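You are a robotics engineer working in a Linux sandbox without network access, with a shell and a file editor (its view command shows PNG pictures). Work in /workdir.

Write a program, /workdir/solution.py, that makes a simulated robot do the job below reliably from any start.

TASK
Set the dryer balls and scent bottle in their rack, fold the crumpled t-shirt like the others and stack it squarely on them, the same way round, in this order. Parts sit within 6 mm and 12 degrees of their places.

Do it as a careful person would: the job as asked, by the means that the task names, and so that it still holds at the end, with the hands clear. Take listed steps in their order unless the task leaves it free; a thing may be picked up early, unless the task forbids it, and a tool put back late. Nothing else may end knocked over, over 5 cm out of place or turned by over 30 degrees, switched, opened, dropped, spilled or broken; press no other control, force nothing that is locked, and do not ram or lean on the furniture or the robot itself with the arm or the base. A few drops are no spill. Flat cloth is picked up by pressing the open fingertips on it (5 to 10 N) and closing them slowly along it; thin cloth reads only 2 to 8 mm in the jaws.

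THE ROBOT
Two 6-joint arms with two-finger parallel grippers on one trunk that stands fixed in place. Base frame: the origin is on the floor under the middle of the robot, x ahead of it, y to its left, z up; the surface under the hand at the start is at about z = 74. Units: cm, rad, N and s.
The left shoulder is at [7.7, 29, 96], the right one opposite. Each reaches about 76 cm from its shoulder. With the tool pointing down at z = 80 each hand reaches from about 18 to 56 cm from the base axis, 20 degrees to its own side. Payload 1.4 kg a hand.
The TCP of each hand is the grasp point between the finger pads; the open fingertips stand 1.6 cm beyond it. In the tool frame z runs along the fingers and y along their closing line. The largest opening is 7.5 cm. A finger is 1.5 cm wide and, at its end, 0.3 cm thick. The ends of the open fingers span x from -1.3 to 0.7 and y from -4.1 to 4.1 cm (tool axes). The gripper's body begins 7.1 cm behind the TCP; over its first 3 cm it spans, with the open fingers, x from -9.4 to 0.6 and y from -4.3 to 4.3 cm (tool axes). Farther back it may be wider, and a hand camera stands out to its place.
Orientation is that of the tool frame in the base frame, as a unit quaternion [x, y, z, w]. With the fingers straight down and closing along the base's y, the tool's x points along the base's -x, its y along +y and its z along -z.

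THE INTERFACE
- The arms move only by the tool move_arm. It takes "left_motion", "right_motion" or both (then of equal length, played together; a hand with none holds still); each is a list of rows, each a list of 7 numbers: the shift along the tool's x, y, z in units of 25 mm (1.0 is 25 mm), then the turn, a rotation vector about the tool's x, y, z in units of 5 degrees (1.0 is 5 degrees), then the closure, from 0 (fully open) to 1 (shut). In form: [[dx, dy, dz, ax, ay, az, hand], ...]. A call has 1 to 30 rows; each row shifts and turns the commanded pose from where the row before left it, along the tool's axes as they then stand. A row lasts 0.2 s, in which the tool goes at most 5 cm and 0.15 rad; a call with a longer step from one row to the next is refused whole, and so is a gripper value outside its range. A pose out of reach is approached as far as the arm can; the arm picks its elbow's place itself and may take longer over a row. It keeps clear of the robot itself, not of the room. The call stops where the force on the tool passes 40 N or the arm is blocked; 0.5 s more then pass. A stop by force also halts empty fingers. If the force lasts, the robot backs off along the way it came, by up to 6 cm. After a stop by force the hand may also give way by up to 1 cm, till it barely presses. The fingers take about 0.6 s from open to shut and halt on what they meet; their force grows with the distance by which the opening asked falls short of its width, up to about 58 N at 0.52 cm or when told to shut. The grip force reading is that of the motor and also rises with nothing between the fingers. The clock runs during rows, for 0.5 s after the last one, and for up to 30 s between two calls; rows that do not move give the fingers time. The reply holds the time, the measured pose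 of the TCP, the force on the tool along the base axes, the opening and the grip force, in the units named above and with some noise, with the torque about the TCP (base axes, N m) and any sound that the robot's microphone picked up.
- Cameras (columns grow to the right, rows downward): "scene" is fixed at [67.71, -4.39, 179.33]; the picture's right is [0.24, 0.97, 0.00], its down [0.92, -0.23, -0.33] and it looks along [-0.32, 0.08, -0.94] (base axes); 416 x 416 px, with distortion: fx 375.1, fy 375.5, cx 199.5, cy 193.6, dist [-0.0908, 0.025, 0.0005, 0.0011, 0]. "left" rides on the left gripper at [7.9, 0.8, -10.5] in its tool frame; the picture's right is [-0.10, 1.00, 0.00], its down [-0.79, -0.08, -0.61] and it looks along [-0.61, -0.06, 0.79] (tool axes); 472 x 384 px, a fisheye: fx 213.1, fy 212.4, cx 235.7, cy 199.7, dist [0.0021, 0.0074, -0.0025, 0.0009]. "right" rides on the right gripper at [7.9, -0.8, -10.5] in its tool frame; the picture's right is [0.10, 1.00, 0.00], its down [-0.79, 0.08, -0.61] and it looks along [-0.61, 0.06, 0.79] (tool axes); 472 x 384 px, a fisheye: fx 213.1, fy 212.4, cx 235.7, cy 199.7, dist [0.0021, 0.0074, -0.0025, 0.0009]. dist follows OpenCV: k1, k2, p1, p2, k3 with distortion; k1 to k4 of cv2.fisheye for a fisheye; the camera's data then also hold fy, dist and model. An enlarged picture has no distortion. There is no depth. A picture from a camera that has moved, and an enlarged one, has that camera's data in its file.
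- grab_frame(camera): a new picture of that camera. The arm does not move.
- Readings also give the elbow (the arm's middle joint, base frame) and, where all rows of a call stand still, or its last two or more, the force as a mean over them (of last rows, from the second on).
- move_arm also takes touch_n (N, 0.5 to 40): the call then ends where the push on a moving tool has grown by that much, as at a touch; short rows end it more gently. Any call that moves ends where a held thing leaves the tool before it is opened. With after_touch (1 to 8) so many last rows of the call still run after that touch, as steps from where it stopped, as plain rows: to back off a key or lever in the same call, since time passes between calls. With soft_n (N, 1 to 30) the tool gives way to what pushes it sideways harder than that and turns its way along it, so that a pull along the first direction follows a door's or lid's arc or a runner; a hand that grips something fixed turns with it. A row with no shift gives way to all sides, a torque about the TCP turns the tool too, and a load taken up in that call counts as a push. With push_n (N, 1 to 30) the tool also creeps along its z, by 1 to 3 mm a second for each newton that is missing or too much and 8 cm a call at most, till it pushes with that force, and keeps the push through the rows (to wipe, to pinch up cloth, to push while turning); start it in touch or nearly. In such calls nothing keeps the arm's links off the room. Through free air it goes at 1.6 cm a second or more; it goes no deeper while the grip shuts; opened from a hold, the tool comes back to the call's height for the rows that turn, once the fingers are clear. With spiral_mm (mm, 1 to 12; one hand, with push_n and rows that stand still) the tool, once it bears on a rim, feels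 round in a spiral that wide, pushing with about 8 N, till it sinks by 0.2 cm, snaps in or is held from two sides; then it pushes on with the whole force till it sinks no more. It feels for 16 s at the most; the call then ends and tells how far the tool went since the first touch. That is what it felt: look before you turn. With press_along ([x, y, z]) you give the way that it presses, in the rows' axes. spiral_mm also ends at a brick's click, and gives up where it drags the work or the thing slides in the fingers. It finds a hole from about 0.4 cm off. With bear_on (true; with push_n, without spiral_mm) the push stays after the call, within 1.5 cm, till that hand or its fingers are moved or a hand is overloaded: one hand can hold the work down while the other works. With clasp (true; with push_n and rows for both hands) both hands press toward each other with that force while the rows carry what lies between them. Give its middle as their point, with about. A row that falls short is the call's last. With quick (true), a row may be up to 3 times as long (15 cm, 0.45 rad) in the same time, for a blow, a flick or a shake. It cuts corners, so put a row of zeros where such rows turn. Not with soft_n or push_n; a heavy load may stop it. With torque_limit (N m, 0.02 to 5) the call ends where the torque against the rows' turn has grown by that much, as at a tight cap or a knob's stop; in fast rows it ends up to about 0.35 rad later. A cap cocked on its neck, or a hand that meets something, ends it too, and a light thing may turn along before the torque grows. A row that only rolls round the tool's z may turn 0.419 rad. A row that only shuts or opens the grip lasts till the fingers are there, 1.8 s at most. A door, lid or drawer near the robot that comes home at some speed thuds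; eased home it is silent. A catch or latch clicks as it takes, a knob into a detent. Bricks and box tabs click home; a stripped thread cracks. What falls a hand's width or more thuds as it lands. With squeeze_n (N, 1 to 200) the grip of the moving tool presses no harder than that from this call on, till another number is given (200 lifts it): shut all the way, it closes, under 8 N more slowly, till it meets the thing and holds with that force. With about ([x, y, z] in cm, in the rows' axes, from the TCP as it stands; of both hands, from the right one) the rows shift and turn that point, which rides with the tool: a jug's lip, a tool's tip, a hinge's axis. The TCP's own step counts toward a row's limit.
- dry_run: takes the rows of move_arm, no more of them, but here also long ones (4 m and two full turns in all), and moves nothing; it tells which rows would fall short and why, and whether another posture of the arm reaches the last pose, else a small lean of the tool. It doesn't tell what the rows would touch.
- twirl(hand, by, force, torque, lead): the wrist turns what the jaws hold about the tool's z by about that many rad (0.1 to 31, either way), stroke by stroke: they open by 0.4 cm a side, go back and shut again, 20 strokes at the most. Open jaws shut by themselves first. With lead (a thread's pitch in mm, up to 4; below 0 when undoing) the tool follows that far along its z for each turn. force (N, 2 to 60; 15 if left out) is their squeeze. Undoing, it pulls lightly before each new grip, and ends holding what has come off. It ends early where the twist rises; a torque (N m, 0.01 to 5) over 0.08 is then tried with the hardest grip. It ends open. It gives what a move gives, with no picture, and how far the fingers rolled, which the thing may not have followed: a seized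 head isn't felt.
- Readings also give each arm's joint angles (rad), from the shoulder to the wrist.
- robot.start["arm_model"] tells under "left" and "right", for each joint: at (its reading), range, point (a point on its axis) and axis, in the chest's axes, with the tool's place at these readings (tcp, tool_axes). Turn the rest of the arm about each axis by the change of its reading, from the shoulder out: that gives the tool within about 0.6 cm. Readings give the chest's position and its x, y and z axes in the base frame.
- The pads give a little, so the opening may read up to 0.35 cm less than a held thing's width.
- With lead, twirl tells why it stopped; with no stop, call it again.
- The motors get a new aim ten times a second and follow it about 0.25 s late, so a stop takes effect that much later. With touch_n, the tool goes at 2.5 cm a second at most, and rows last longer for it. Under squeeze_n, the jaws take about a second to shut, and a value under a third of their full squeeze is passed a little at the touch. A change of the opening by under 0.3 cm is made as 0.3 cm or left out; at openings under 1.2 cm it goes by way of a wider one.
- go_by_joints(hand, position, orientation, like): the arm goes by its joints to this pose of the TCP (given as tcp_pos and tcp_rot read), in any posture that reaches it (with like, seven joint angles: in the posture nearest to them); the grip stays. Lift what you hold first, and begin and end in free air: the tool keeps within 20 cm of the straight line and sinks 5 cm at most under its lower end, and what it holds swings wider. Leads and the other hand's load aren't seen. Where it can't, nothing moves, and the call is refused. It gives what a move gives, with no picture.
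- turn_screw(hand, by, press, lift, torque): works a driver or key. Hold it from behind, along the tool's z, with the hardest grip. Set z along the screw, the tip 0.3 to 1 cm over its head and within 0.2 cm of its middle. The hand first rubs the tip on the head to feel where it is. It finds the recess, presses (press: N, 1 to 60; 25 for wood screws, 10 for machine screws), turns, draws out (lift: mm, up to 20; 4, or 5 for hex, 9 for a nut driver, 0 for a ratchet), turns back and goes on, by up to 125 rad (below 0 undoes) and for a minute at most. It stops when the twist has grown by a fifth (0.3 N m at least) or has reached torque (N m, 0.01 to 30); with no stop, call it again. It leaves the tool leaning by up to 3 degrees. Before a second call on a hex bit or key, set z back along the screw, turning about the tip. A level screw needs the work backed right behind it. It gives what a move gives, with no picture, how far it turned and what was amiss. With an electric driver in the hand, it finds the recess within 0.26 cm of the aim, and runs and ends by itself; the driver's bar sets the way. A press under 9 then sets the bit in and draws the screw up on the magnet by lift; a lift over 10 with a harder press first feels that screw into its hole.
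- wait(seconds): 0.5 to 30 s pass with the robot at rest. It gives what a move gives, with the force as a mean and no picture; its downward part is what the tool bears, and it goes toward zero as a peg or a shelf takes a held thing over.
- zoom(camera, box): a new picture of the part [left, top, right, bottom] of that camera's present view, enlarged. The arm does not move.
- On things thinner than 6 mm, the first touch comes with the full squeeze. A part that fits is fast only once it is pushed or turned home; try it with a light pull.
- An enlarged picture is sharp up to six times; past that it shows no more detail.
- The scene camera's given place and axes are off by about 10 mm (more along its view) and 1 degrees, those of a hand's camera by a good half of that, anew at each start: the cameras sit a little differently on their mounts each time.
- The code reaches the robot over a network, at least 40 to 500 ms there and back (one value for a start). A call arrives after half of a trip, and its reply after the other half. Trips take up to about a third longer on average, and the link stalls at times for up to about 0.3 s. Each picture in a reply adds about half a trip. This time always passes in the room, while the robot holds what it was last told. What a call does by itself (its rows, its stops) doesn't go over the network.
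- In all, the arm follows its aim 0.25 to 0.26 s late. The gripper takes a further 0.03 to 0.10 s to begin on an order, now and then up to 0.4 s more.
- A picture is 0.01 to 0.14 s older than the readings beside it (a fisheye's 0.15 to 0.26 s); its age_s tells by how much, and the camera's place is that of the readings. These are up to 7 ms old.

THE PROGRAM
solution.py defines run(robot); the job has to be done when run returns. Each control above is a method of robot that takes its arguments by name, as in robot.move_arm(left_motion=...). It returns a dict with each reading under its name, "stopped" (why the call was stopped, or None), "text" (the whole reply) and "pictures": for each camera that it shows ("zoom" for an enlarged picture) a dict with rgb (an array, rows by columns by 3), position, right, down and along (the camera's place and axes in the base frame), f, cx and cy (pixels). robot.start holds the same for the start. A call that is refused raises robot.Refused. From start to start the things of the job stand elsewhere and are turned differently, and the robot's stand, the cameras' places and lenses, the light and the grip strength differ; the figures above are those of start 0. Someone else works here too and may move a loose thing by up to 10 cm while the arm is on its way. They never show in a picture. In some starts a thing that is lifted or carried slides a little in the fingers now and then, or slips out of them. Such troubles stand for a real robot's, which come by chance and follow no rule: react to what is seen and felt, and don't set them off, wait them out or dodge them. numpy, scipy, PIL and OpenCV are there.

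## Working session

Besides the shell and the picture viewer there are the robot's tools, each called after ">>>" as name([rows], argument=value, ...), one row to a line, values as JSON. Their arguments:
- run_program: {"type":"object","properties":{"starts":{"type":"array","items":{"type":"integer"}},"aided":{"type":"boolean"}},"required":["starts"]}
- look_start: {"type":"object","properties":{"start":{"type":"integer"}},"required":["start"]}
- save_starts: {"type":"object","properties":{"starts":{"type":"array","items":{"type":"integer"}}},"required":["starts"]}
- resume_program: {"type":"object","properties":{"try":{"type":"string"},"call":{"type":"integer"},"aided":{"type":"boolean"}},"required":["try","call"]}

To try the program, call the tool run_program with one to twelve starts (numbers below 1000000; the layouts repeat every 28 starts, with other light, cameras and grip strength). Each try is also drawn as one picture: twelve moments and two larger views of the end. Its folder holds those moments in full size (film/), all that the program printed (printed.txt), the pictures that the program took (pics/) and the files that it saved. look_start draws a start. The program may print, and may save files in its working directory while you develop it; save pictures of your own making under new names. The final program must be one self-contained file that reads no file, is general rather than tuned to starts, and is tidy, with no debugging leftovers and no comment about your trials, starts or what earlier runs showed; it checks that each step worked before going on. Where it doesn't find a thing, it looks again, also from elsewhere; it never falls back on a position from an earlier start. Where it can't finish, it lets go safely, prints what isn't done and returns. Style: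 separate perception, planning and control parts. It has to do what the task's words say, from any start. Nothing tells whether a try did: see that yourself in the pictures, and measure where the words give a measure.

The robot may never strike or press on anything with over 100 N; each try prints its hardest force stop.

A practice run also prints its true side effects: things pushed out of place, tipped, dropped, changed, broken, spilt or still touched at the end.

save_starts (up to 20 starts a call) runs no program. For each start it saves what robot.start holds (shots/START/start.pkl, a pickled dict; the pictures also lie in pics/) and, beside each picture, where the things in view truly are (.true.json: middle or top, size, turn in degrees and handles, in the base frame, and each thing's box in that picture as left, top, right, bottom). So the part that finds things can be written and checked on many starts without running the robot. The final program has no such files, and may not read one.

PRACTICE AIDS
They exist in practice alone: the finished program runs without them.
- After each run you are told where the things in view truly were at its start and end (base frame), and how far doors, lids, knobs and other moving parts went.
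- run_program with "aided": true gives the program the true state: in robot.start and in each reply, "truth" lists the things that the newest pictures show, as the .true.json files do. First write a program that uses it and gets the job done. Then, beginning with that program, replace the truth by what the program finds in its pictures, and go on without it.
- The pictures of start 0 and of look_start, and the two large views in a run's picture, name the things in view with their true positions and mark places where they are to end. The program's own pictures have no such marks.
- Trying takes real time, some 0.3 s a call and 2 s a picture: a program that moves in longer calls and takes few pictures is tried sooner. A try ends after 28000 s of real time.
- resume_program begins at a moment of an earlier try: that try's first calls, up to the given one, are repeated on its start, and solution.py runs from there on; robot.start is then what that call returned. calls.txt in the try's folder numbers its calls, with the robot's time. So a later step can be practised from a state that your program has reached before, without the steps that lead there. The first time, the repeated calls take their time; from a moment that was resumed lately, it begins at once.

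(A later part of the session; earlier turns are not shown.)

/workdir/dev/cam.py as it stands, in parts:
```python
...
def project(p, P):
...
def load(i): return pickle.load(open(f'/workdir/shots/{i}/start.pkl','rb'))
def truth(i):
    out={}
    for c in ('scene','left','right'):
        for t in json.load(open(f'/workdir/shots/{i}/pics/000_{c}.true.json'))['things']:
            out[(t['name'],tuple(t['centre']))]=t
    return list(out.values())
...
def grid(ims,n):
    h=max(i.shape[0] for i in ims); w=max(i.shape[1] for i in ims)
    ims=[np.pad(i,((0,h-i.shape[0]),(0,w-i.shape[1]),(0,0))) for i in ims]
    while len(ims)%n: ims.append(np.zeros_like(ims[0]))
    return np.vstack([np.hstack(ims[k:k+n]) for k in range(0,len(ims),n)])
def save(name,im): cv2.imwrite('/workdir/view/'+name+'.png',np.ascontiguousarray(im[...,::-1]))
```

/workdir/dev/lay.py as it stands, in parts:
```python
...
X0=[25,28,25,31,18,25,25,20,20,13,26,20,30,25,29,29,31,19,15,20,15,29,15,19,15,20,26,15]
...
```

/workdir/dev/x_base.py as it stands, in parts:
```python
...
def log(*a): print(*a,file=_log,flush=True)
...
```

>>> run_program(starts=[1,5,11,14,15,18,20,27], aided=true)

```text
start 1: the program ran to its end; ended at 42 s after 38 calls; force stops 0; side effects: none; picture: runs/035_start1/film.png
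truly, at the start (base frame, cm): wooden ball rack middle [59.0, 29.1, 74.9], turned 78.0 degrees; wool dryer ball middle [48.3, 6.1, 76.6], turned -13.0 degrees; wool dryer ball middle [33.5, -2.9, 76.6], turned -130.0 degrees; wool dryer ball middle [61.0, 9.6, 76.6], turned -63.0 degrees; wool dryer ball middle [42.5, -3.1, 76.6], turned 58.0 degrees; wool dryer ball middle [42.2, -13.2, 76.6], turned -74.0 degrees; wool dryer ball middle [44.7, -23.3, 76.6], turned -38.0 degrees; scent bottle middle [55.1, -32.2, 77.2], turned -172.0 degrees; teal t-shirt middle [61.8, -19.5, 76.2], its own corners (two of the hem, then the upper outer ends) [[56.6, -21.4, 74.3], [62.2, -18.9, 74.2], [64.6, -25.9, 74.1], [58.3, -7.7, 74.2]], the middle of its top edge [66.6, -16.3, 74.2], 22% lying open; folded teal t-shirt middle [52.1, -48.0, 77.1], turned -82.0 degrees; folded teal t-shirt middle [52.1, -47.1, 75.0], turned -84.0 degrees
truly, at the end (base frame, cm): wooden ball rack middle [59.0, 29.1, 74.9], turned 78.0 degrees; wool dryer ball middle [66.5, 24.1, 77.5], turned 56.0 degrees; wool dryer ball middle [68.0, 30.5, 77.5], turned -43.0 degrees; wool dryer ball middle [61.0, 9.6, 76.6], turned -63.0 degrees; wool dryer ball middle [42.5, -3.1, 76.6], turned 58.0 degrees; wool dryer ball middle [42.2, -13.2, 76.6], turned -74.0 degrees; wool dryer ball middle [44.7, -23.3, 76.6], turned -38.0 degrees; scent bottle middle [55.1, -32.2, 77.2], turned -172.0 degrees; teal t-shirt middle [61.8, -19.5, 76.2], its own corners (two of the hem, then the upper outer ends) [[56.6, -21.4, 74.3], [62.2, -18.9, 74.2], [64.6, -25.9, 74.1], [58.3, -7.7, 74.2]], the middle of its top edge [66.6, -16.3, 74.2], 22% lying open; folded teal t-shirt middle [52.1, -48.0, 77.1], turned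 -82.0 degrees; folded teal t-shirt middle [52.1, -47.1, 75.0], turned -84.0 degrees

start 5: the program ran to its end; ended at 41 s after 38 calls; force stops 0; side effects: none; picture: runs/035_start5/film.png
truly, at the start (base frame, cm): wooden ball rack middle [40.8, 1.0, 74.9], turned 98.0 degrees; wool dryer ball middle [60.7, -14.8, 76.6], turned 80.0 degrees; wool dryer ball middle [46.1, -15.7, 76.6], turned -77.0 degrees; wool dryer ball middle [60.9, -5.5, 76.6], turned 21.0 degrees; wool dryer ball middle [32.1, -14.6, 76.6], turned -140.0 degrees; wool dryer ball middle [30.6, -25.5, 76.6], turned -121.0 degrees; wool dryer ball middle [36.9, -48.0, 76.6], turned 153.0 degrees; scent bottle middle [37.9, -36.6, 77.2], turned -31.0 degrees; teal t-shirt middle [52.2, -34.0, 76.2], its own corners (two of the hem, then the upper outer ends) [[47.1, -36.3, 74.3], [52.6, -33.4, 74.2], [55.4, -40.2, 74.1], [47.8, -22.5, 74.1]], the middle of its top edge [56.7, -30.5, 74.2], 22% lying open; wooden tray middle [45.0, 53.0, 75.1], turned -90.0 degrees
truly, at the end (base frame, cm): wooden ball rack middle [40.8, 1.0, 74.9], turned 98.0 degrees; wool dryer ball middle [60.7, -14.8, 76.6], turned 80.0 degrees; wool dryer ball middle [46.1, -15.7, 76.6], turned -77.0 degrees; wool dryer ball middle [60.9, -5.5, 76.6], turned 21.0 degrees; wool dryer ball middle [49.6, -1.1, 77.5], turned -111.0 degrees; wool dryer ball middle [48.8, 5.4, 77.5], turned -101.0 degrees; wool dryer ball middle [36.9, -48.0, 76.6], turned 153.0 degrees; scent bottle middle [37.9, -36.6, 77.2], turned -31.0 degrees; teal t-shirt middle [52.2, -34.0, 76.2], its own corners (two of the hem, then the upper outer ends) [[47.1, -36.3, 74.3], [52.6, -33.4, 74.2], [55.4, -40.2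, 74.1], [47.8, -22.5, 74.1]], the middle of its top edge [56.7, -30.5, 74.2], 22% lying open

start 11: the program ran to its end; ended at 49 s after 38 calls; force stops 0; side effects: none; picture: runs/035_start11/film.png
truly, at the start (base frame, cm): wooden ball rack middle [61.0, 17.3, 74.9], turned -113.0 degrees; wool dryer ball middle [32.1, 14.3, 76.6], turned -162.0 degrees; wool dryer ball middle [39.8, 11.0, 76.6], turned -94.0 degrees; wool dryer ball middle [29.9, -7.4, 76.6], turned 8.0 degrees; wool dryer ball middle [41.3, 2.7, 76.6], turned 70.0 degrees; wool dryer ball middle [53.4, -0.5, 76.6], turned -77.0 degrees; wool dryer ball middle [42.6, -26.8, 76.6], turned 177.0 degrees; scent bottle middle [22.0, -0.6, 77.2], turned -113.0 degrees; teal t-shirt middle [50.7, -17.5, 76.2], its own corners (two of the hem, then the upper outer ends) [[45.7, -20.0, 74.3], [51.1, -17.0, 74.2], [54.1, -23.7, 74.1], [46.1, -6.1, 74.2]], the middle of its top edge [55.2, -13.9, 74.2], 22% lying open; folded teal t-shirt middle [52.4, -45.1, 77.1], turned -88.0 degrees; folded teal t-shirt middle [52.2, -44.8, 75.0], turned -91.0 degrees
truly, at the end (base frame, cm): wooden ball rack middle [61.0, 17.3, 74.9], turned -113.0 degrees; wool dryer ball middle [32.1, 14.3, 76.6], turned -162.0 degrees; wool dryer ball middle [39.8, 11.0, 76.6], turned -94.0 degrees; wool dryer ball middle [36.0, 0.5, 76.5], turned -60.0 degrees; wool dryer ball middle [63.8, 12.5, 77.5], turned 150.0 degrees; wool dryer ball middle [53.4, -0.5, 76.6], turned -77.0 degrees; wool dryer ball middle [42.6, -26.8, 76.6], turned 177.0 degrees; scent bottle middle [22.0, -0.6, 77.2], turned -113.0 degrees; teal t-shirt middle [50.7, -17.5, 76.2], its own corners (two of the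 hem, then the upper outer ends) [[45.7, -20.0, 74.3], [51.1, -17.0, 74.2], [54.1, -23.7, 74.1], [46.1, -6.1, 74.2]], the middle of its top edge [55.2, -13.9, 74.2], 22% lying open; folded teal t-shirt middle [52.4, -45.1, 77.1], turned -88.0 degrees; folded teal t-shirt middle [52.2, -44.8, 75.0], turned -91.0 degrees

start 14: the program ran to its end; ended at 48 s after 56 calls; force stops 0; side effects: none; picture: runs/035_start14/film.png
truly, at the start (base frame, cm): wooden ball rack middle [55.9, 34.9, 74.9], turned 93.0 degrees; wool dryer ball middle [47.6, 3.8, 76.6], turned -4.0 degrees; wool dryer ball middle [67.3, 3.4, 76.6], turned -174.0 degrees; wool dryer ball middle [53.1, 21.6, 76.6], turned 3.0 degrees; wool dryer ball middle [41.5, 19.9, 76.6], turned 33.0 degrees; wool dryer ball middle [43.2, -5.8, 76.6], turned 35.0 degrees; wool dryer ball middle [35.1, -21.6, 76.6], turned -111.0 degrees; scent bottle middle [42.5, -15.3, 77.2], turned 22.0 degrees; teal t-shirt middle [57.2, -14.0, 76.2], its own corners (two of the hem, then the upper outer ends) [[52.1, -16.4, 74.3], [57.6, -13.4, 74.2], [60.4, -20.2, 74.1], [52.8, -2.5, 74.1]], the middle of its top edge [61.7, -10.5, 74.2], 22% lying open
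truly, at the end (base frame, cm): wooden ball rack middle [55.9, 34.9, 74.9], turned 93.0 degrees; wool dryer ball middle [47.6, 3.8, 76.6], turned -4.0 degrees; wool dryer ball middle [67.3, 3.4, 76.6], turned -174.0 degrees; wool dryer ball middle [64.6, 32.0, 77.6], turned -41.0 degrees; wool dryer ball middle [64.2, 38.6, 77.5], turned 90.0 degrees; wool dryer ball middle [43.2, -5.8, 76.6], turned 35.0 degrees; wool dryer ball middle [35.1, -21.6, 76.6], turned -111.0 degrees; scent bottle middle [42.5, -15.3, 77.2], turned 22.0 degrees; teal t-shirt middle [57.2, -14.0, 76.2], its own corners (two of the hem, then the upper outer ends) [[52.1, -16.4, 74.3], [57.6, -13.4, 74.2], [60.4, -20.2, 74.1], [52.8, -2.5, 74.1]], the middle of its top edge [61.7, -10.5, 74.2], 22% lying open; folded teal t-shirt middle [59.9, -42.9, 77.1], turned -93.0 degrees; folded teal t-shirt middle [59.8, -42.9, 75.0], turned -96.0 degrees

start 15: the program ran to its end; ended at 47 s after 38 calls; force stops 0; side effects: none; picture: runs/035_start15/film.png
truly, at the start (base frame, cm): wooden ball rack middle [42.0, 21.7, 74.9], turned -8.0 degrees; wool dryer ball middle [34.2, 4.0, 76.6], turned 97.0 degrees; wool dryer ball middle [54.2, 2.9, 76.6], turned -102.0 degrees; wool dryer ball middle [60.0, 21.0, 76.6], turned 82.0 degrees; wool dryer ball middle [44.4, -2.8, 76.6], turned 130.0 degrees; wool dryer ball middle [39.9, -18.4, 76.6], turned 4.0 degrees; wool dryer ball middle [41.3, -28.2, 76.6], turned -90.0 degrees; scent bottle middle [38.0, -37.7, 77.2], turned -171.0 degrees; teal t-shirt middle [57.2, -19.0, 76.2], its own corners (two of the hem, then the upper outer ends) [[52.1, -21.4, 74.3], [57.6, -18.4, 74.2], [60.4, -25.2, 74.1], [52.8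, -7.5, 74.1]], the middle of its top edge [61.7, -15.5, 74.2], 22% lying open
truly, at the end (base frame, cm): wooden ball rack middle [42.0, 21.7, 74.9], turned -8.0 degrees; wool dryer ball middle [44.0, 12.8, 77.5], turned 86.0 degrees; wool dryer ball middle [54.2, 2.9, 76.6], turned -102.0 degrees; wool dryer ball middle [60.0, 21.0, 76.6], turned 82.0 degrees; wool dryer ball middle [45.1, 19.2, 77.5], turned 117.0 degrees; wool dryer ball middle [39.9, -18.4, 76.6], turned 4.0 degrees; wool dryer ball middle [41.3, -28.2, 76.6], turned -90.0 degrees; scent bottle middle [38.0, -37.7, 77.2], turned -171.0 degrees; teal t-shirt middle [57.2, -19.0, 76.2], its own corners (two of the hem, then the upper outer ends) [[52.1, -21.4, 74.3], [57.6, -18.4, 74.2], [60.4, -25.2, 74.1], [52.8, -7.5, 74.1]], the middle of its top edge [61.7, -15.5, 74.2], 22% lying open; folded teal t-shirt middle [57.7, -56.7, 77.1], turned -101.0 degrees

start 18: the program ran to its end; ended at 38 s after 38 calls; force stops 0; side effects: none; picture: runs/035_start18/film.png
truly, at the start (base frame, cm): wooden ball rack middle [46.0, 16.3, 74.9], turned 32.0 degrees; wool dryer ball middle [29.5, 3.3, 76.6], turned 2.0 degrees; wool dryer ball middle [48.8, -11.9, 76.6], turned -170.0 degrees; wool dryer ball middle [43.2, -4.1, 76.6], turned 110.0 degrees; wool dryer ball middle [28.6, 12.9, 76.6], turned 172.0 degrees; wool dryer ball middle [25.0, -15.0, 76.6], turned 8.0 degrees; wool dryer ball middle [33.5, -4.8, 76.6], turned 92.0 degrees; scent bottle middle [22.3, -42.2, 77.2], turned -97.0 degrees; teal t-shirt middle [42.2, -24.0, 76.2], its own corners (two of the hem, then the upper outer ends) [[37.1, -26.4, 74.3], [42.6, -23.4, 74.2], [45.4, -30.2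, 74.1], [37.8, -12.5, 74.1]], the middle of its top edge [46.7, -20.5, 74.2], 22% lying open
truly, at the end (base frame, cm): wooden ball rack middle [46.0, 16.3, 74.9], turned 32.0 degrees; wool dryer ball middle [47.6, 7.4, 77.5], turned 33.0 degrees; wool dryer ball middle [48.8, -11.9, 76.6], turned -170.0 degrees; wool dryer ball middle [43.2, -4.1, 76.6], turned 110.0 degrees; wool dryer ball middle [28.6, 12.9, 76.6], turned 172.0 degrees; wool dryer ball middle [25.0, -15.0, 76.6], turned 8.0 degrees; wool dryer ball middle [53.2, 10.9, 77.5], turned 135.0 degrees; scent bottle middle [22.3, -42.2, 77.2], turned -97.0 degrees; teal t-shirt middle [42.2, -24.0, 76.2], its own corners (two of the hem, then the upper outer ends) [[37.1, -26.4, 74.3], [42.6, -23.4, 74.2], [45.4, -30.2, 74.1], [37.8, -12.5, 74.1]], the middle of its top edge [46.7, -20.5, 74.2], 22% lying open; folded teal t-shirt middle [36.4, -63.3, 77.1], turned -61.0 degrees; folded teal t-shirt middle [36.0, -63.4, 75.0], turned -63.0 degrees

start 20: the program ran to its end; ended at 35 s after 38 calls; force stops 0; side effects: none; picture: runs/035_start20/film.png
truly, at the start (base frame, cm): wooden ball rack middle [42.1, 14.5, 74.9], turned -78.0 degrees; wool dryer ball middle [22.3, 9.9, 76.6], turned -114.0 degrees; wool dryer ball middle [39.6, -1.9, 76.6], turned 14.0 degrees; wool dryer ball middle [48.8, 0.4, 76.6], turned 49.0 degrees; wool dryer ball middle [27.7, -15.3, 76.6], turned -73.0 degrees; wool dryer ball middle [25.5, -7.5, 76.6], turned -98.0 degrees; wool dryer ball middle [21.4, -28.4, 76.6], turned -167.0 degrees; scent bottle middle [31.5, -30.8, 77.2], turned -88.0 degrees; teal t-shirt middle [42.2, -24.0, 76.2], its own corners (two of the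 hem, then the upper outer ends) [[37.1, -26.4, 74.3], [42.6, -23.4, 74.2], [45.4, -30.2, 74.1], [37.8, -12.5, 74.1]], the middle of its top edge [46.7, -20.5, 74.2], 22% lying open
truly, at the end (base frame, cm): wooden ball rack middle [42.1, 14.5, 74.9], turned -78.0 degrees; wool dryer ball middle [22.3, 9.9, 76.6], turned -114.0 degrees; wool dryer ball middle [45.8, 18.6, 77.5], turned 29.0 degrees; wool dryer ball middle [48.8, 0.4, 76.6], turned 49.0 degrees; wool dryer ball middle [27.7, -15.3, 76.6], turned -73.0 degrees; wool dryer ball middle [47.1, 12.2, 77.5], turned -59.0 degrees; wool dryer ball middle [21.4, -28.4, 76.6], turned -167.0 degrees; scent bottle middle [31.5, -30.8, 77.2], turned -88.0 degrees; teal t-shirt middle [42.2, -24.0, 76.2], its own corners (two of the hem, then the upper outer ends) [[37.1, -26.4, 74.3], [42.6, -23.4, 74.2], [45.4, -30.2, 74.1], [37.8, -12.5, 74.1]], the middle of its top edge [46.7, -20.5, 74.2], 22% lying open; folded teal t-shirt middle [43.9, -64.2, 77.1], turned -109.0 degrees; folded teal t-shirt middle [43.7, -63.7, 75.0], turned -111.0 degrees

start 27: the program ran to its end; ended at 39 s after 38 calls; force stops 0; side effects: none; picture: runs/035_start27/film.png
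truly, at the start (base frame, cm): wooden ball rack middle [48.5, 25.6, 74.9], turned -22.0 degrees; wool dryer ball middle [31.8, 29.6, 76.6], turned -75.0 degrees; wool dryer ball middle [25.6, 3.3, 76.6], turned -100.0 degrees; wool dryer ball middle [51.3, 1.3, 76.6], turned -164.0 degrees; wool dryer ball middle [20.6, -22.0, 76.6], turned 104.0 degrees; wool dryer ball middle [42.7, 5.1, 76.6], turned -13.0 degrees; wool dryer ball middle [28.2, -5.1, 76.6], turned -26.0 degrees; scent bottle middle [29.6, -24.8, 77.2], turned 77.0 degrees; teal t-shirt middle [43.9, -19.7, 76.2], its own corners (two of the hem, then the upper outer ends) [[38.7, -21.7, 74.3], [44.4, -19.1, 74.2], [46.8, -26.0, 74.1], [40.2, -7.9, 74.2]], the middle of its top edge [48.7, -16.4, 74.2], 22% lying open
truly, at the end (base frame, cm): wooden ball rack middle [48.5, 25.6, 74.9], turned -22.0 degrees; wool dryer ball middle [31.8, 29.6, 76.6], turned -75.0 degrees; wool dryer ball middle [25.6, 3.3, 76.6], turned -100.0 degrees; wool dryer ball middle [51.3, 1.3, 76.6], turned -164.0 degrees; wool dryer ball middle [20.6, -22.0, 76.6], turned 104.0 degrees; wool dryer ball middle [50.7, 22.5, 77.5], turned 40.0 degrees; wool dryer ball middle [53.2, 28.5, 77.5], turned 49.0 degrees; scent bottle middle [29.6, -24.8, 77.2], turned 77.0 degrees; teal t-shirt middle [43.9, -19.7, 76.2], its own corners (two of the hem, then the upper outer ends) [[38.7, -21.7, 74.3], [44.4, -19.1, 74.2], [46.8, -26.0, 74.1], [40.2, -7.9, 74.2]], the middle of its top edge [48.7, -16.4, 74.2], 22% lying open; folded teal t-shirt middle [45.7, -53.5, 77.1], turned -85.0 degrees; folded teal t-shirt middle [45.7, -52.9, 75.0], turned -87.0 degrees
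```

```bash
cd /workdir; ls runs | tail -8; grep -h probe runs/035_start14/log.txt | cut -c1-250
```

```text
035_start1
035_start11
035_start14
035_start15
035_start18
035_start20
035_start27
035_start5
probe 0 -5 left hand would fall short: row 17, 18, 19, 20, 21, 22, 23, 24, 25, 26, 27, 28, 29 (row 17: the arm would meet the robot's body; short by 0.4 cm and 0.0 rad; no clear posture reaches the last pose from here)
probe 0 5 left hand would fall short: row 18, 19, 20, 21, 22, 23, 24, 25, 26, 27, 28, 29 (row 18: the arm would meet the robot's body; short by 1.0 cm and 0.0 rad; no clear posture reaches the last pose from here)
probe 0 15 left hand would fall short: row 18, 19, 20, 21, 22, 23, 24, 25, 26, 27, 28, 29 (row 18: the arm would meet the robot's body; short by 0.4 cm and 0.0 rad; no clear posture reaches the last pose from here)
probe 0 25 left hand would fall short: row 18, 19, 20, 21, 22, 23, 24, 25, 26, 27, 28, 29 (row 18: the arm would meet the robot's body; short by 1.1 cm and 0.0 rad; no clear posture reaches the last pose from here)
probe 0 35 left hand would fall short: row 18, 19, 20, 21, 22, 23, 24, 25, 26, 27, 28, 29 (row 18: the arm would meet the robot's body; short by 1.0 cm and 0.0 rad; no clear posture reaches the last pose from here)
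probe 0 48 left hand would fall short: row 22, 23, 24, 25, 26, 27, 28, 29 (row 22: the arm would meet the robot's body; short by 0.4 cm and 0.0 rad; no clear posture reaches the last pose from here; it does with the tool turned by [-0.244, -0.105, 0.
probe -90 -5 left hand would fall short: row 11, 12, 13, 14, 15, 16, 17, 18, 19, 20, 21, 22, 23, 24, 25, 26, 27, 28, 29 (row 11: the arm would meet the robot's body; short by 0.7 cm and 0.0 rad; no clear posture reaches the last pose from here)
probe -90 5 left hand would fall short: row 11, 12, 13, 14, 15, 16, 17, 18, 19, 20, 21, 22, 23, 24, 25, 26, 27, 28, 29 (row 11: the arm would meet the robot's body; short by 0.4 cm and 0.0 rad; no clear posture reaches the last pose from here)
probe -90 15 left hand would fall short: row 12, 13, 14, 15, 16, 17, 18, 19, 20, 21, 22, 23, 24, 25, 26, 27, 28, 29 (row 12: the arm would meet the robot's body; short by 0.5 cm and 0.0 rad; no clear posture reaches the last pose from here)
probe -90 25 left hand would fall short: row 14, 15, 16, 17, 18, 19, 20, 21, 22, 23, 24, 25, 26, 27, 28, 29 (row 14: the arm would meet the robot's body; short by 1.1 cm and 0.0 rad; no clear posture reaches the last pose from here)
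probe -90 35 left hand would fall short: row 15, 16, 17, 18, 19, 20, 21, 22, 23, 24, 25, 26, 27, 28, 29 (row 15: the arm would meet the robot's body; short by 1.1 cm and 0.0 rad; no clear posture reaches the last pose from here)
probe -90 48 left hand would fall short: row 16, 17, 18, 19, 20, 21, 22, 23, 24, 25, 26, 27, 28, 29 (row 16: the arm would meet the robot's body; short by 0.4 cm and 0.0 rad; no clear posture reaches the last pose from here)
probe 60 -5 left hand would fall short: row 18, 19, 20, 21, 22, 23, 24, 25, 26, 27, 28, 29 (row 18: the arm would meet the robot's body; short by 1.1 cm and 0.0 rad; no clear posture reaches the last pose from here)
probe 60 5 left hand would fall short: row 17, 18, 19, 20, 21, 22, 23, 24, 25, 26, 27, 28, 29 (row 17: the arm would meet the robot's body; short by 0.5 cm and 0.0 rad; no clear posture reaches the last pose from here)
probe 60 15 left hand would fall short: row 17, 18, 19, 20, 21, 22, 23, 24, 25, 26, 27, 28, 29 (row 17: the arm would meet the robot's body; short by 1.1 cm and 0.0 rad; no clear posture reaches the last pose from here)
probe 60 25 left hand would fall short: row 16, 17, 18, 19, 20, 21, 22, 23, 24, 25, 26, 27, 28, 29 (row 16: the arm would meet the robot's body; short by 1.0 cm and 0.0 rad; no clear posture reaches the last pose from here)
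probe 60 35 left hand would fall short: row 15, 16, 17, 18, 19, 20, 21, 22, 23, 24, 25, 26, 27, 28, 29 (row 15: the arm would meet the robot's body; short by 0.6 cm and 0.0 rad; no clear posture reaches the last pose from here)
probe 60 48 left hand would fall short: row 28, 29 (row 28: the arm would meet the robot's body; short by 0.4 cm and 0.0 rad; no clear posture reaches the last pose from here; it does with the tool turned by [-0.035, -0.262, 0.0] rad about the base a
```

```bash
cd /workdir/dev; cut -c1-220 ../runs/035_start11/log.txt | sed 's/\] \[[^]]*\] F /] F /' | tail -19 | head -9;  grep -h "" ../runs/035_start11/log.txt | cut -c1-300 | grep -i -E "left the|leav|slip" ; cat > d1.py <<'EOF'
from cam import *
import sys
S=[1,5,11,14,15,18,20,27]
D={i:pickle.load(open(f'/workdir/runs/035_start{i}/data.pkl','rb')) for i in S}
if __name__=='__main__':
    ims=[]
    for i in (1,11,14,18):
        for t in ('ball_hover1','rack_hover1','bottle_hover','pile'):
            im=D[i][t]['pic']['rgb']; im=cv2.resize(im,(400,325),interpolation=cv2.INTER_AREA); ims.append(im)
    save('a',grid(ims,4))
EOF
python3 d1.py
```

```text
 t 5.5 right at [ 31.77 -45.04 103.64] err [-0.23 -0.04  0.64] F [-0.7, 1.5, -1.2] open 7.51 0.0 
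 t 9.1 right at [22.75 -0.6  86.12] err [0.75 0.   1.12] F [2.3, 2.2, 0.8] open 7.51 0.2 
 t 12.1 right at [ 23.84 -25.43 103.04] err [-0.16 10.57 -4.96] F [-0.1, 1.4, -1.5] open 7.51 0.0 ['row 10 (row 10: joint 4 at its end (1 is at the shoulder); short by 1.3 cm and 0.035 rad
 t 15.0 left at [29.56 -7.55 84.25] err [-0.34 -0.15  0.95] F [2.2, -1.8, 2.1] open 7.51 0.0 ['']
settle t 16.1 left at [29.76 -7.5  83.24] err [-0.14 -0.1  -0.06] F [-2.0, 2.3, 1.0] open 7.51 0.0 
 t 17.2 left at [29.79 -7.72 77.25] err [-0.11 -0.32 -0.05] F [2.2, -3.9, 0.2] open 7.51 0.0 
 t 22.5 left at [29.82 -7.57 76.98] err [-0.08 -0.17 -0.32] F [-0.8, 1.1, 1.8] open 0.0 0.0 
 t 26.6 left at [67.01 18.11 82.09] err [ 0.45 -0.52 -0.01] F [1.4, -0.2, 0.1] open 0.0 0.1 
settle t 27.8 left at [65.94 18.58 80.58] err [-0.18 -0.57 -1.53] F [10.0, -2.6, -0.8] open 0.0 0.1 
```

View /workdir/view/a.png

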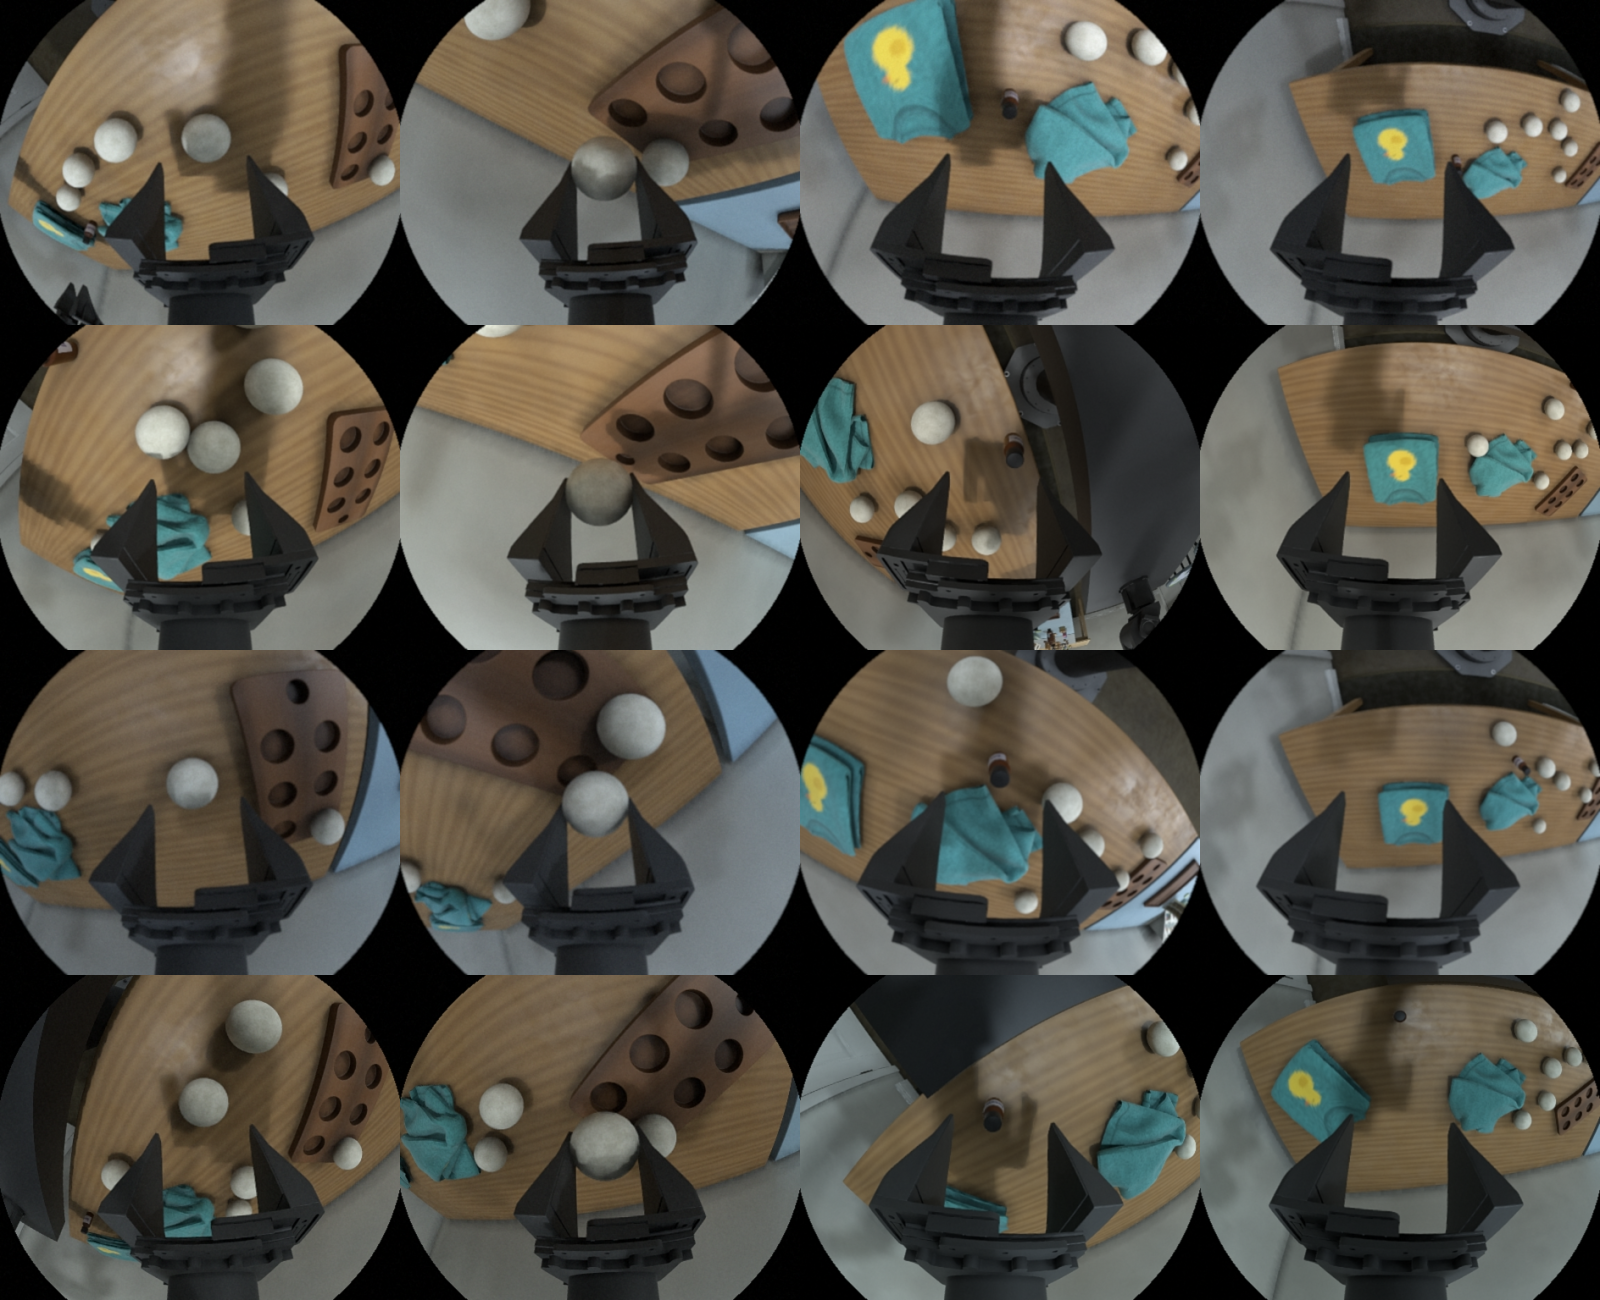

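```bash
cd /workdir/dev; python3 - <<'EOF'
from cam import *
from lay import X0
np.set_printoptions(precision=2,suppress=True,linewidth=200)
def at(p,P):
    uv=project(p,np.atleast_2d(P)); H,W=p['rgb'].shape[:2]; uv=uv[(uv>3).all(1)&(uv[:,0]<W-3)&(uv[:,1]<H-3)].round().astype(int)
    if not len(uv): return np.full(3,np.nan)
    c=np.median(cv2.blur(p['rgb'],(3,3))[uv[:,1],uv[:,0]].astype(float),0)+4; return np.array([c.mean(),np.log(c[0]/c[2]),np.log(c[1]/c[0])])
O={}
for i in range(32):
    s=load(i); T=truth(i); p=s['pictures']['scene']
    X,Y=np.meshgrid(np.arange(35,72,3.),np.arange(-40,36,3.)); W=np.stack([X,Y,X*0+74],-1).reshape(-1,3)
    r=[t for t in T if 'rack' in t['name']][0]; a=np.radians(r['yaw']); ey=np.array([-np.sin(a),np.cos(a),0])
    w=at(p,W)
    for k,P in dict(ball=[t['centre'] for t in T if 'dryer' in t['name']],shirt=[t['centre'] for t in T if 'lies_open' in t],rack=[np.array(r['centre'])+ey*v for v in (-6,-3,0,3,6)],floor=[(X0[i%28]+66,y,74) for y in (-10,0,10)]).items():
        c=at(p,P); O.setdefault(k,[]).append([c[0]/w[0],c[1]-w[1],c[2]-w[2],c[1],c[2]])
    O.setdefault('wood',[]).append([*w,0,0])
for k,v in O.items(): print(k,*np.nanpercentile(v,[0,10,50,90,100],axis=0).T)
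from d1 import D
ims=[]
for i in (1,11,14,18,20,15,27,5):
    ims.append(cv2.resize(D[i]['rackzoom']['pic']['rgb'],(400,400))); 
for i in (1,11,14,18): ims.append(cv2.resize(D[i]['scene']['pic']['rgb'],(400,400)))
print(D[1]['tile0']['pic']['rgb'].shape,D[1]['rackzoom']['pic']['rgb'].shape,D[1]['tile0']['pic'].keys())
save('a',grid(ims,4))
EOF
```

```text
ball [0.9  1.16 1.57 1.76 1.82] [-0.41 -0.38 -0.33 -0.24 -0.06] [0.   0.1  0.15 0.18 0.19] [-0.04  0.02  0.12  0.26  0.37] [-0.13 -0.09 -0.02  0.02  0.06]
shirt [0.66 0.94 1.05 1.09 1.14] [-1.03 -1.01 -0.99 -0.95 -0.49] [0.21 0.69 0.72 0.74 0.74] [-0.69 -0.63 -0.54 -0.42 -0.11] [0.05 0.48 0.55 0.6  0.62]
rack [0.4  0.5  0.75 0.8  0.85] [-0.35 -0.18 -0.05  0.06  0.09] [-0.14 -0.09 -0.04  0.01  0.19] [0.13 0.23 0.37 0.51 0.67] [-0.36 -0.28 -0.2  -0.14 -0.02]
floor [1.03 1.07 1.18 1.28 1.33] [-0.42 -0.4  -0.37 -0.32 -0.3 ] [0.12 0.14 0.16 0.18 0.19] [-0.06 -0.02  0.08  0.14  0.22] [-0.09 -0.05 -0.01  0.04  0.05]
wood [ 56.    88.37 100.17 119.32 158.33] [0.24 0.34 0.45 0.52 0.59] [-0.25 -0.21 -0.18 -0.13 -0.07] [0. 0. 0. 0. 0.] [0. 0. 0. 0. 0.]
(416, 416, 3) (416, 416, 3) dict_keys(['position', 'right', 'down', 'along', 'f', 'cx', 'cy', 'age_s', 'rgb'])
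```

View /workdir/view/a.png

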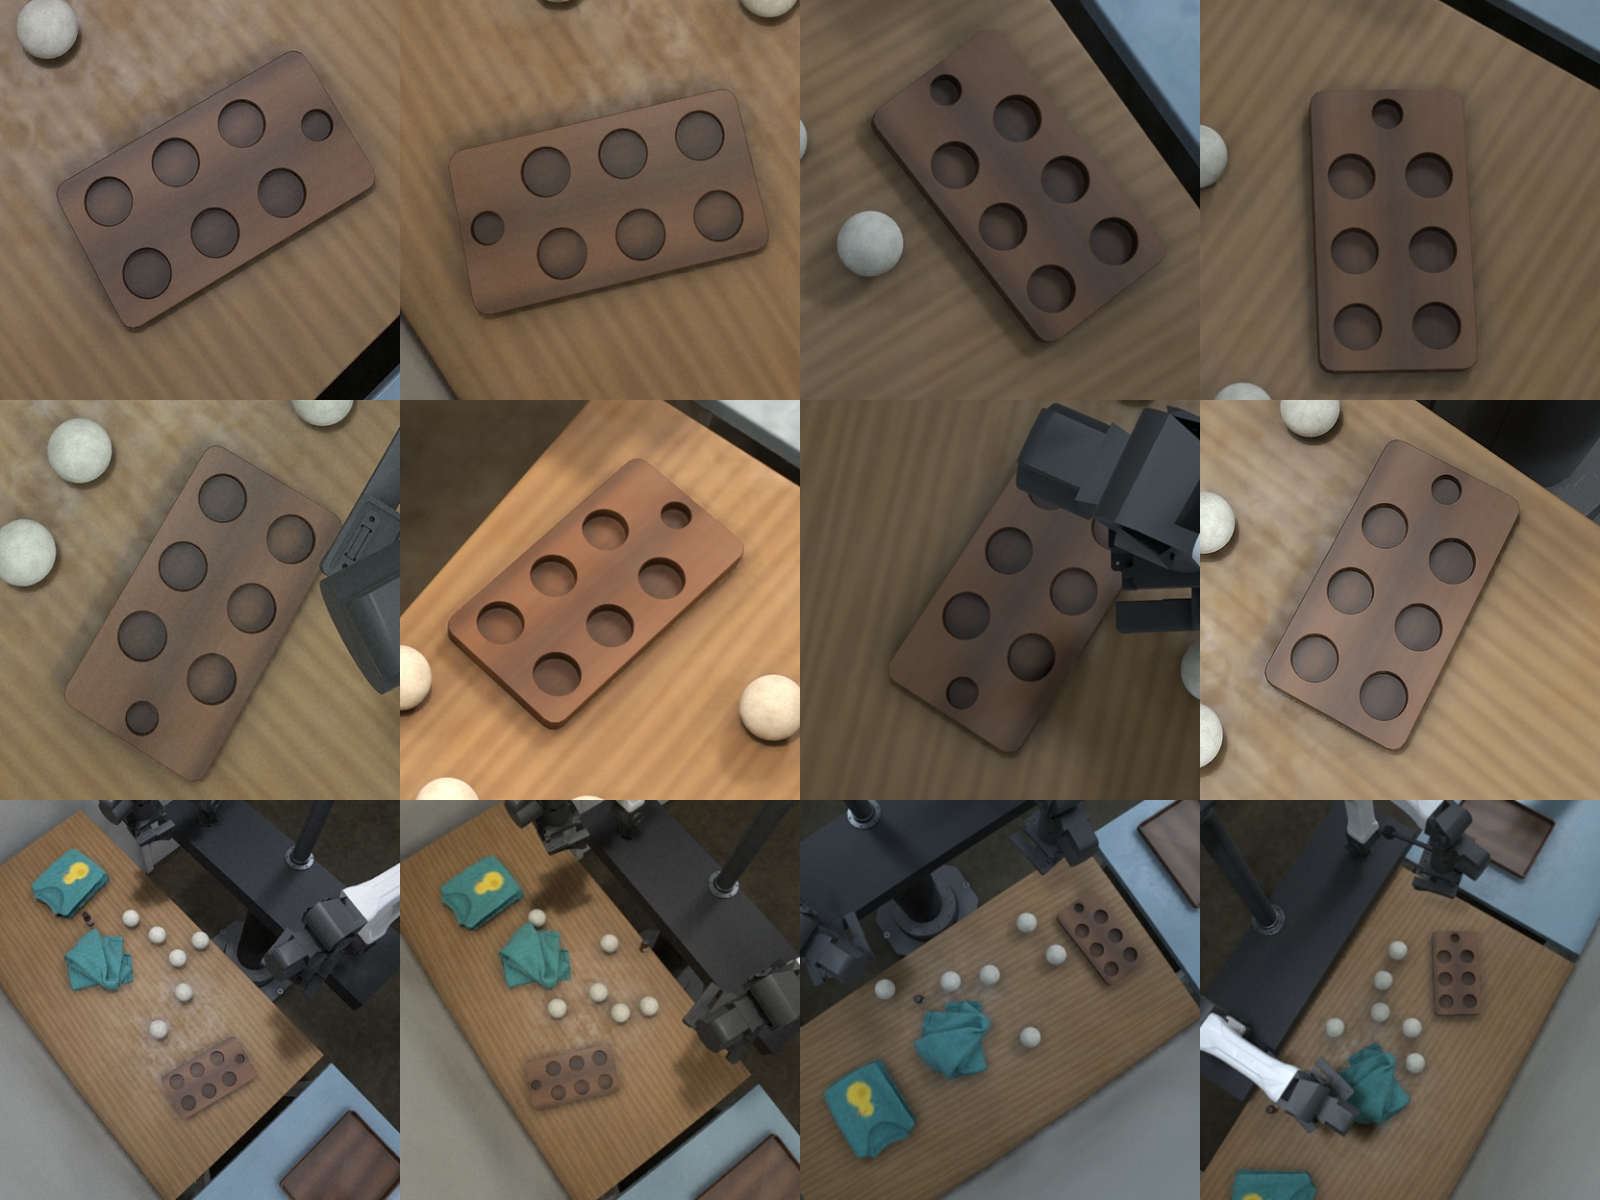

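```bash
cd /workdir/dev; ls ../runs/035_start18/film | head -20; python3 - <<'EOF'
from cam import *
import glob
from d1 import D
ims=[cv2.resize(cv2.imread(sorted(glob.glob(f'/workdir/runs/035_start{i}/film/*'))[1])[...,::-1],(533,400)) for i in (18,5,11)]
ims+=[cv2.resize((255*(D[i]['sr']['pic']['rgb']/255)**.7).astype(np.uint8),(533,433)) for i in (18,5,20)]
save('a',grid(ims,3))
EOF
```

```text
00_0s.png
01_2s.png
02_2s.png
03_8s.png
04_16s.png
05_16s.png
06_21s.png
07_21s.png
08_27s.png
09_33s.png
10_33s.png
11_38s.png
```

View /workdir/view/a.png

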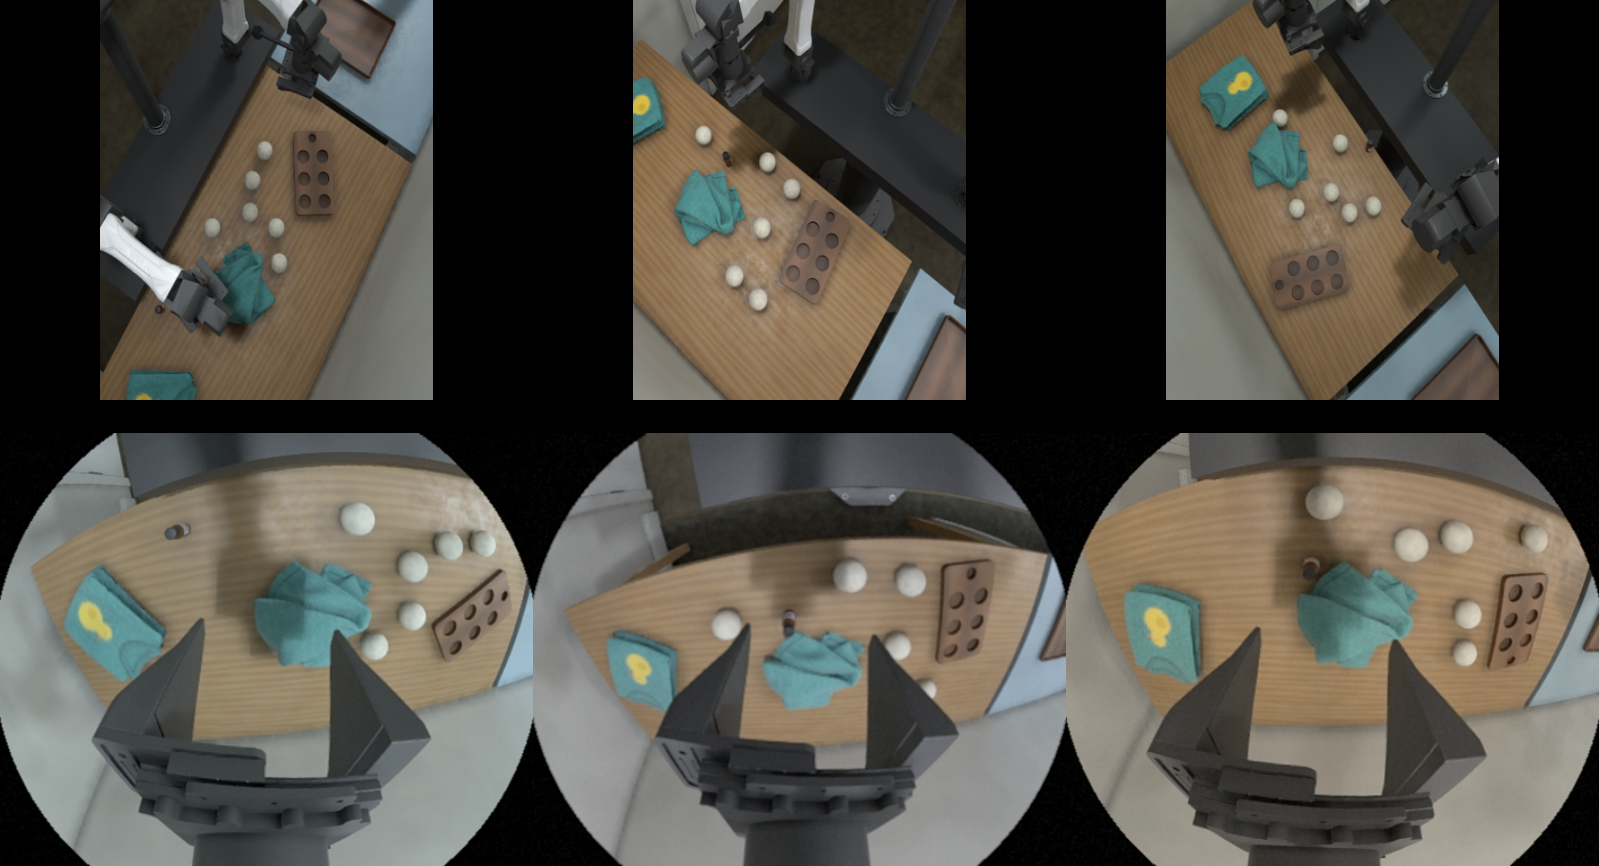

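```bash
cd /workdir/dev; python3 - <<'EOF'
from cam import *
from d1 import D,S
ims=[]
for t,half in (('bottle_hover',40),('sr',20),('scene',14),('tile',25)):
  for i in S:
    b=[x for x in D[i]['bottle_hover']['truth'] if 'bottle' in x['name']][0]['centre']
    for tt in ([t] if t!='tile' else ['tile%d'%k for k in range(4)]):
        p=D[i][tt]['pic']; u,v=project(p,b)
        if 10<u<406 and 10<v<406: break
    im=cv2.warpAffine(p['rgb'],np.array([[100/half,0,100-u*100/half],[0,100/half,100-v*100/half]]),(200,200),flags=cv2.INTER_CUBIC); ims.append((255*(im/255)**.7).astype(np.uint8))
save('a',grid(ims,8))
EOF
```

```text
(no output)
```

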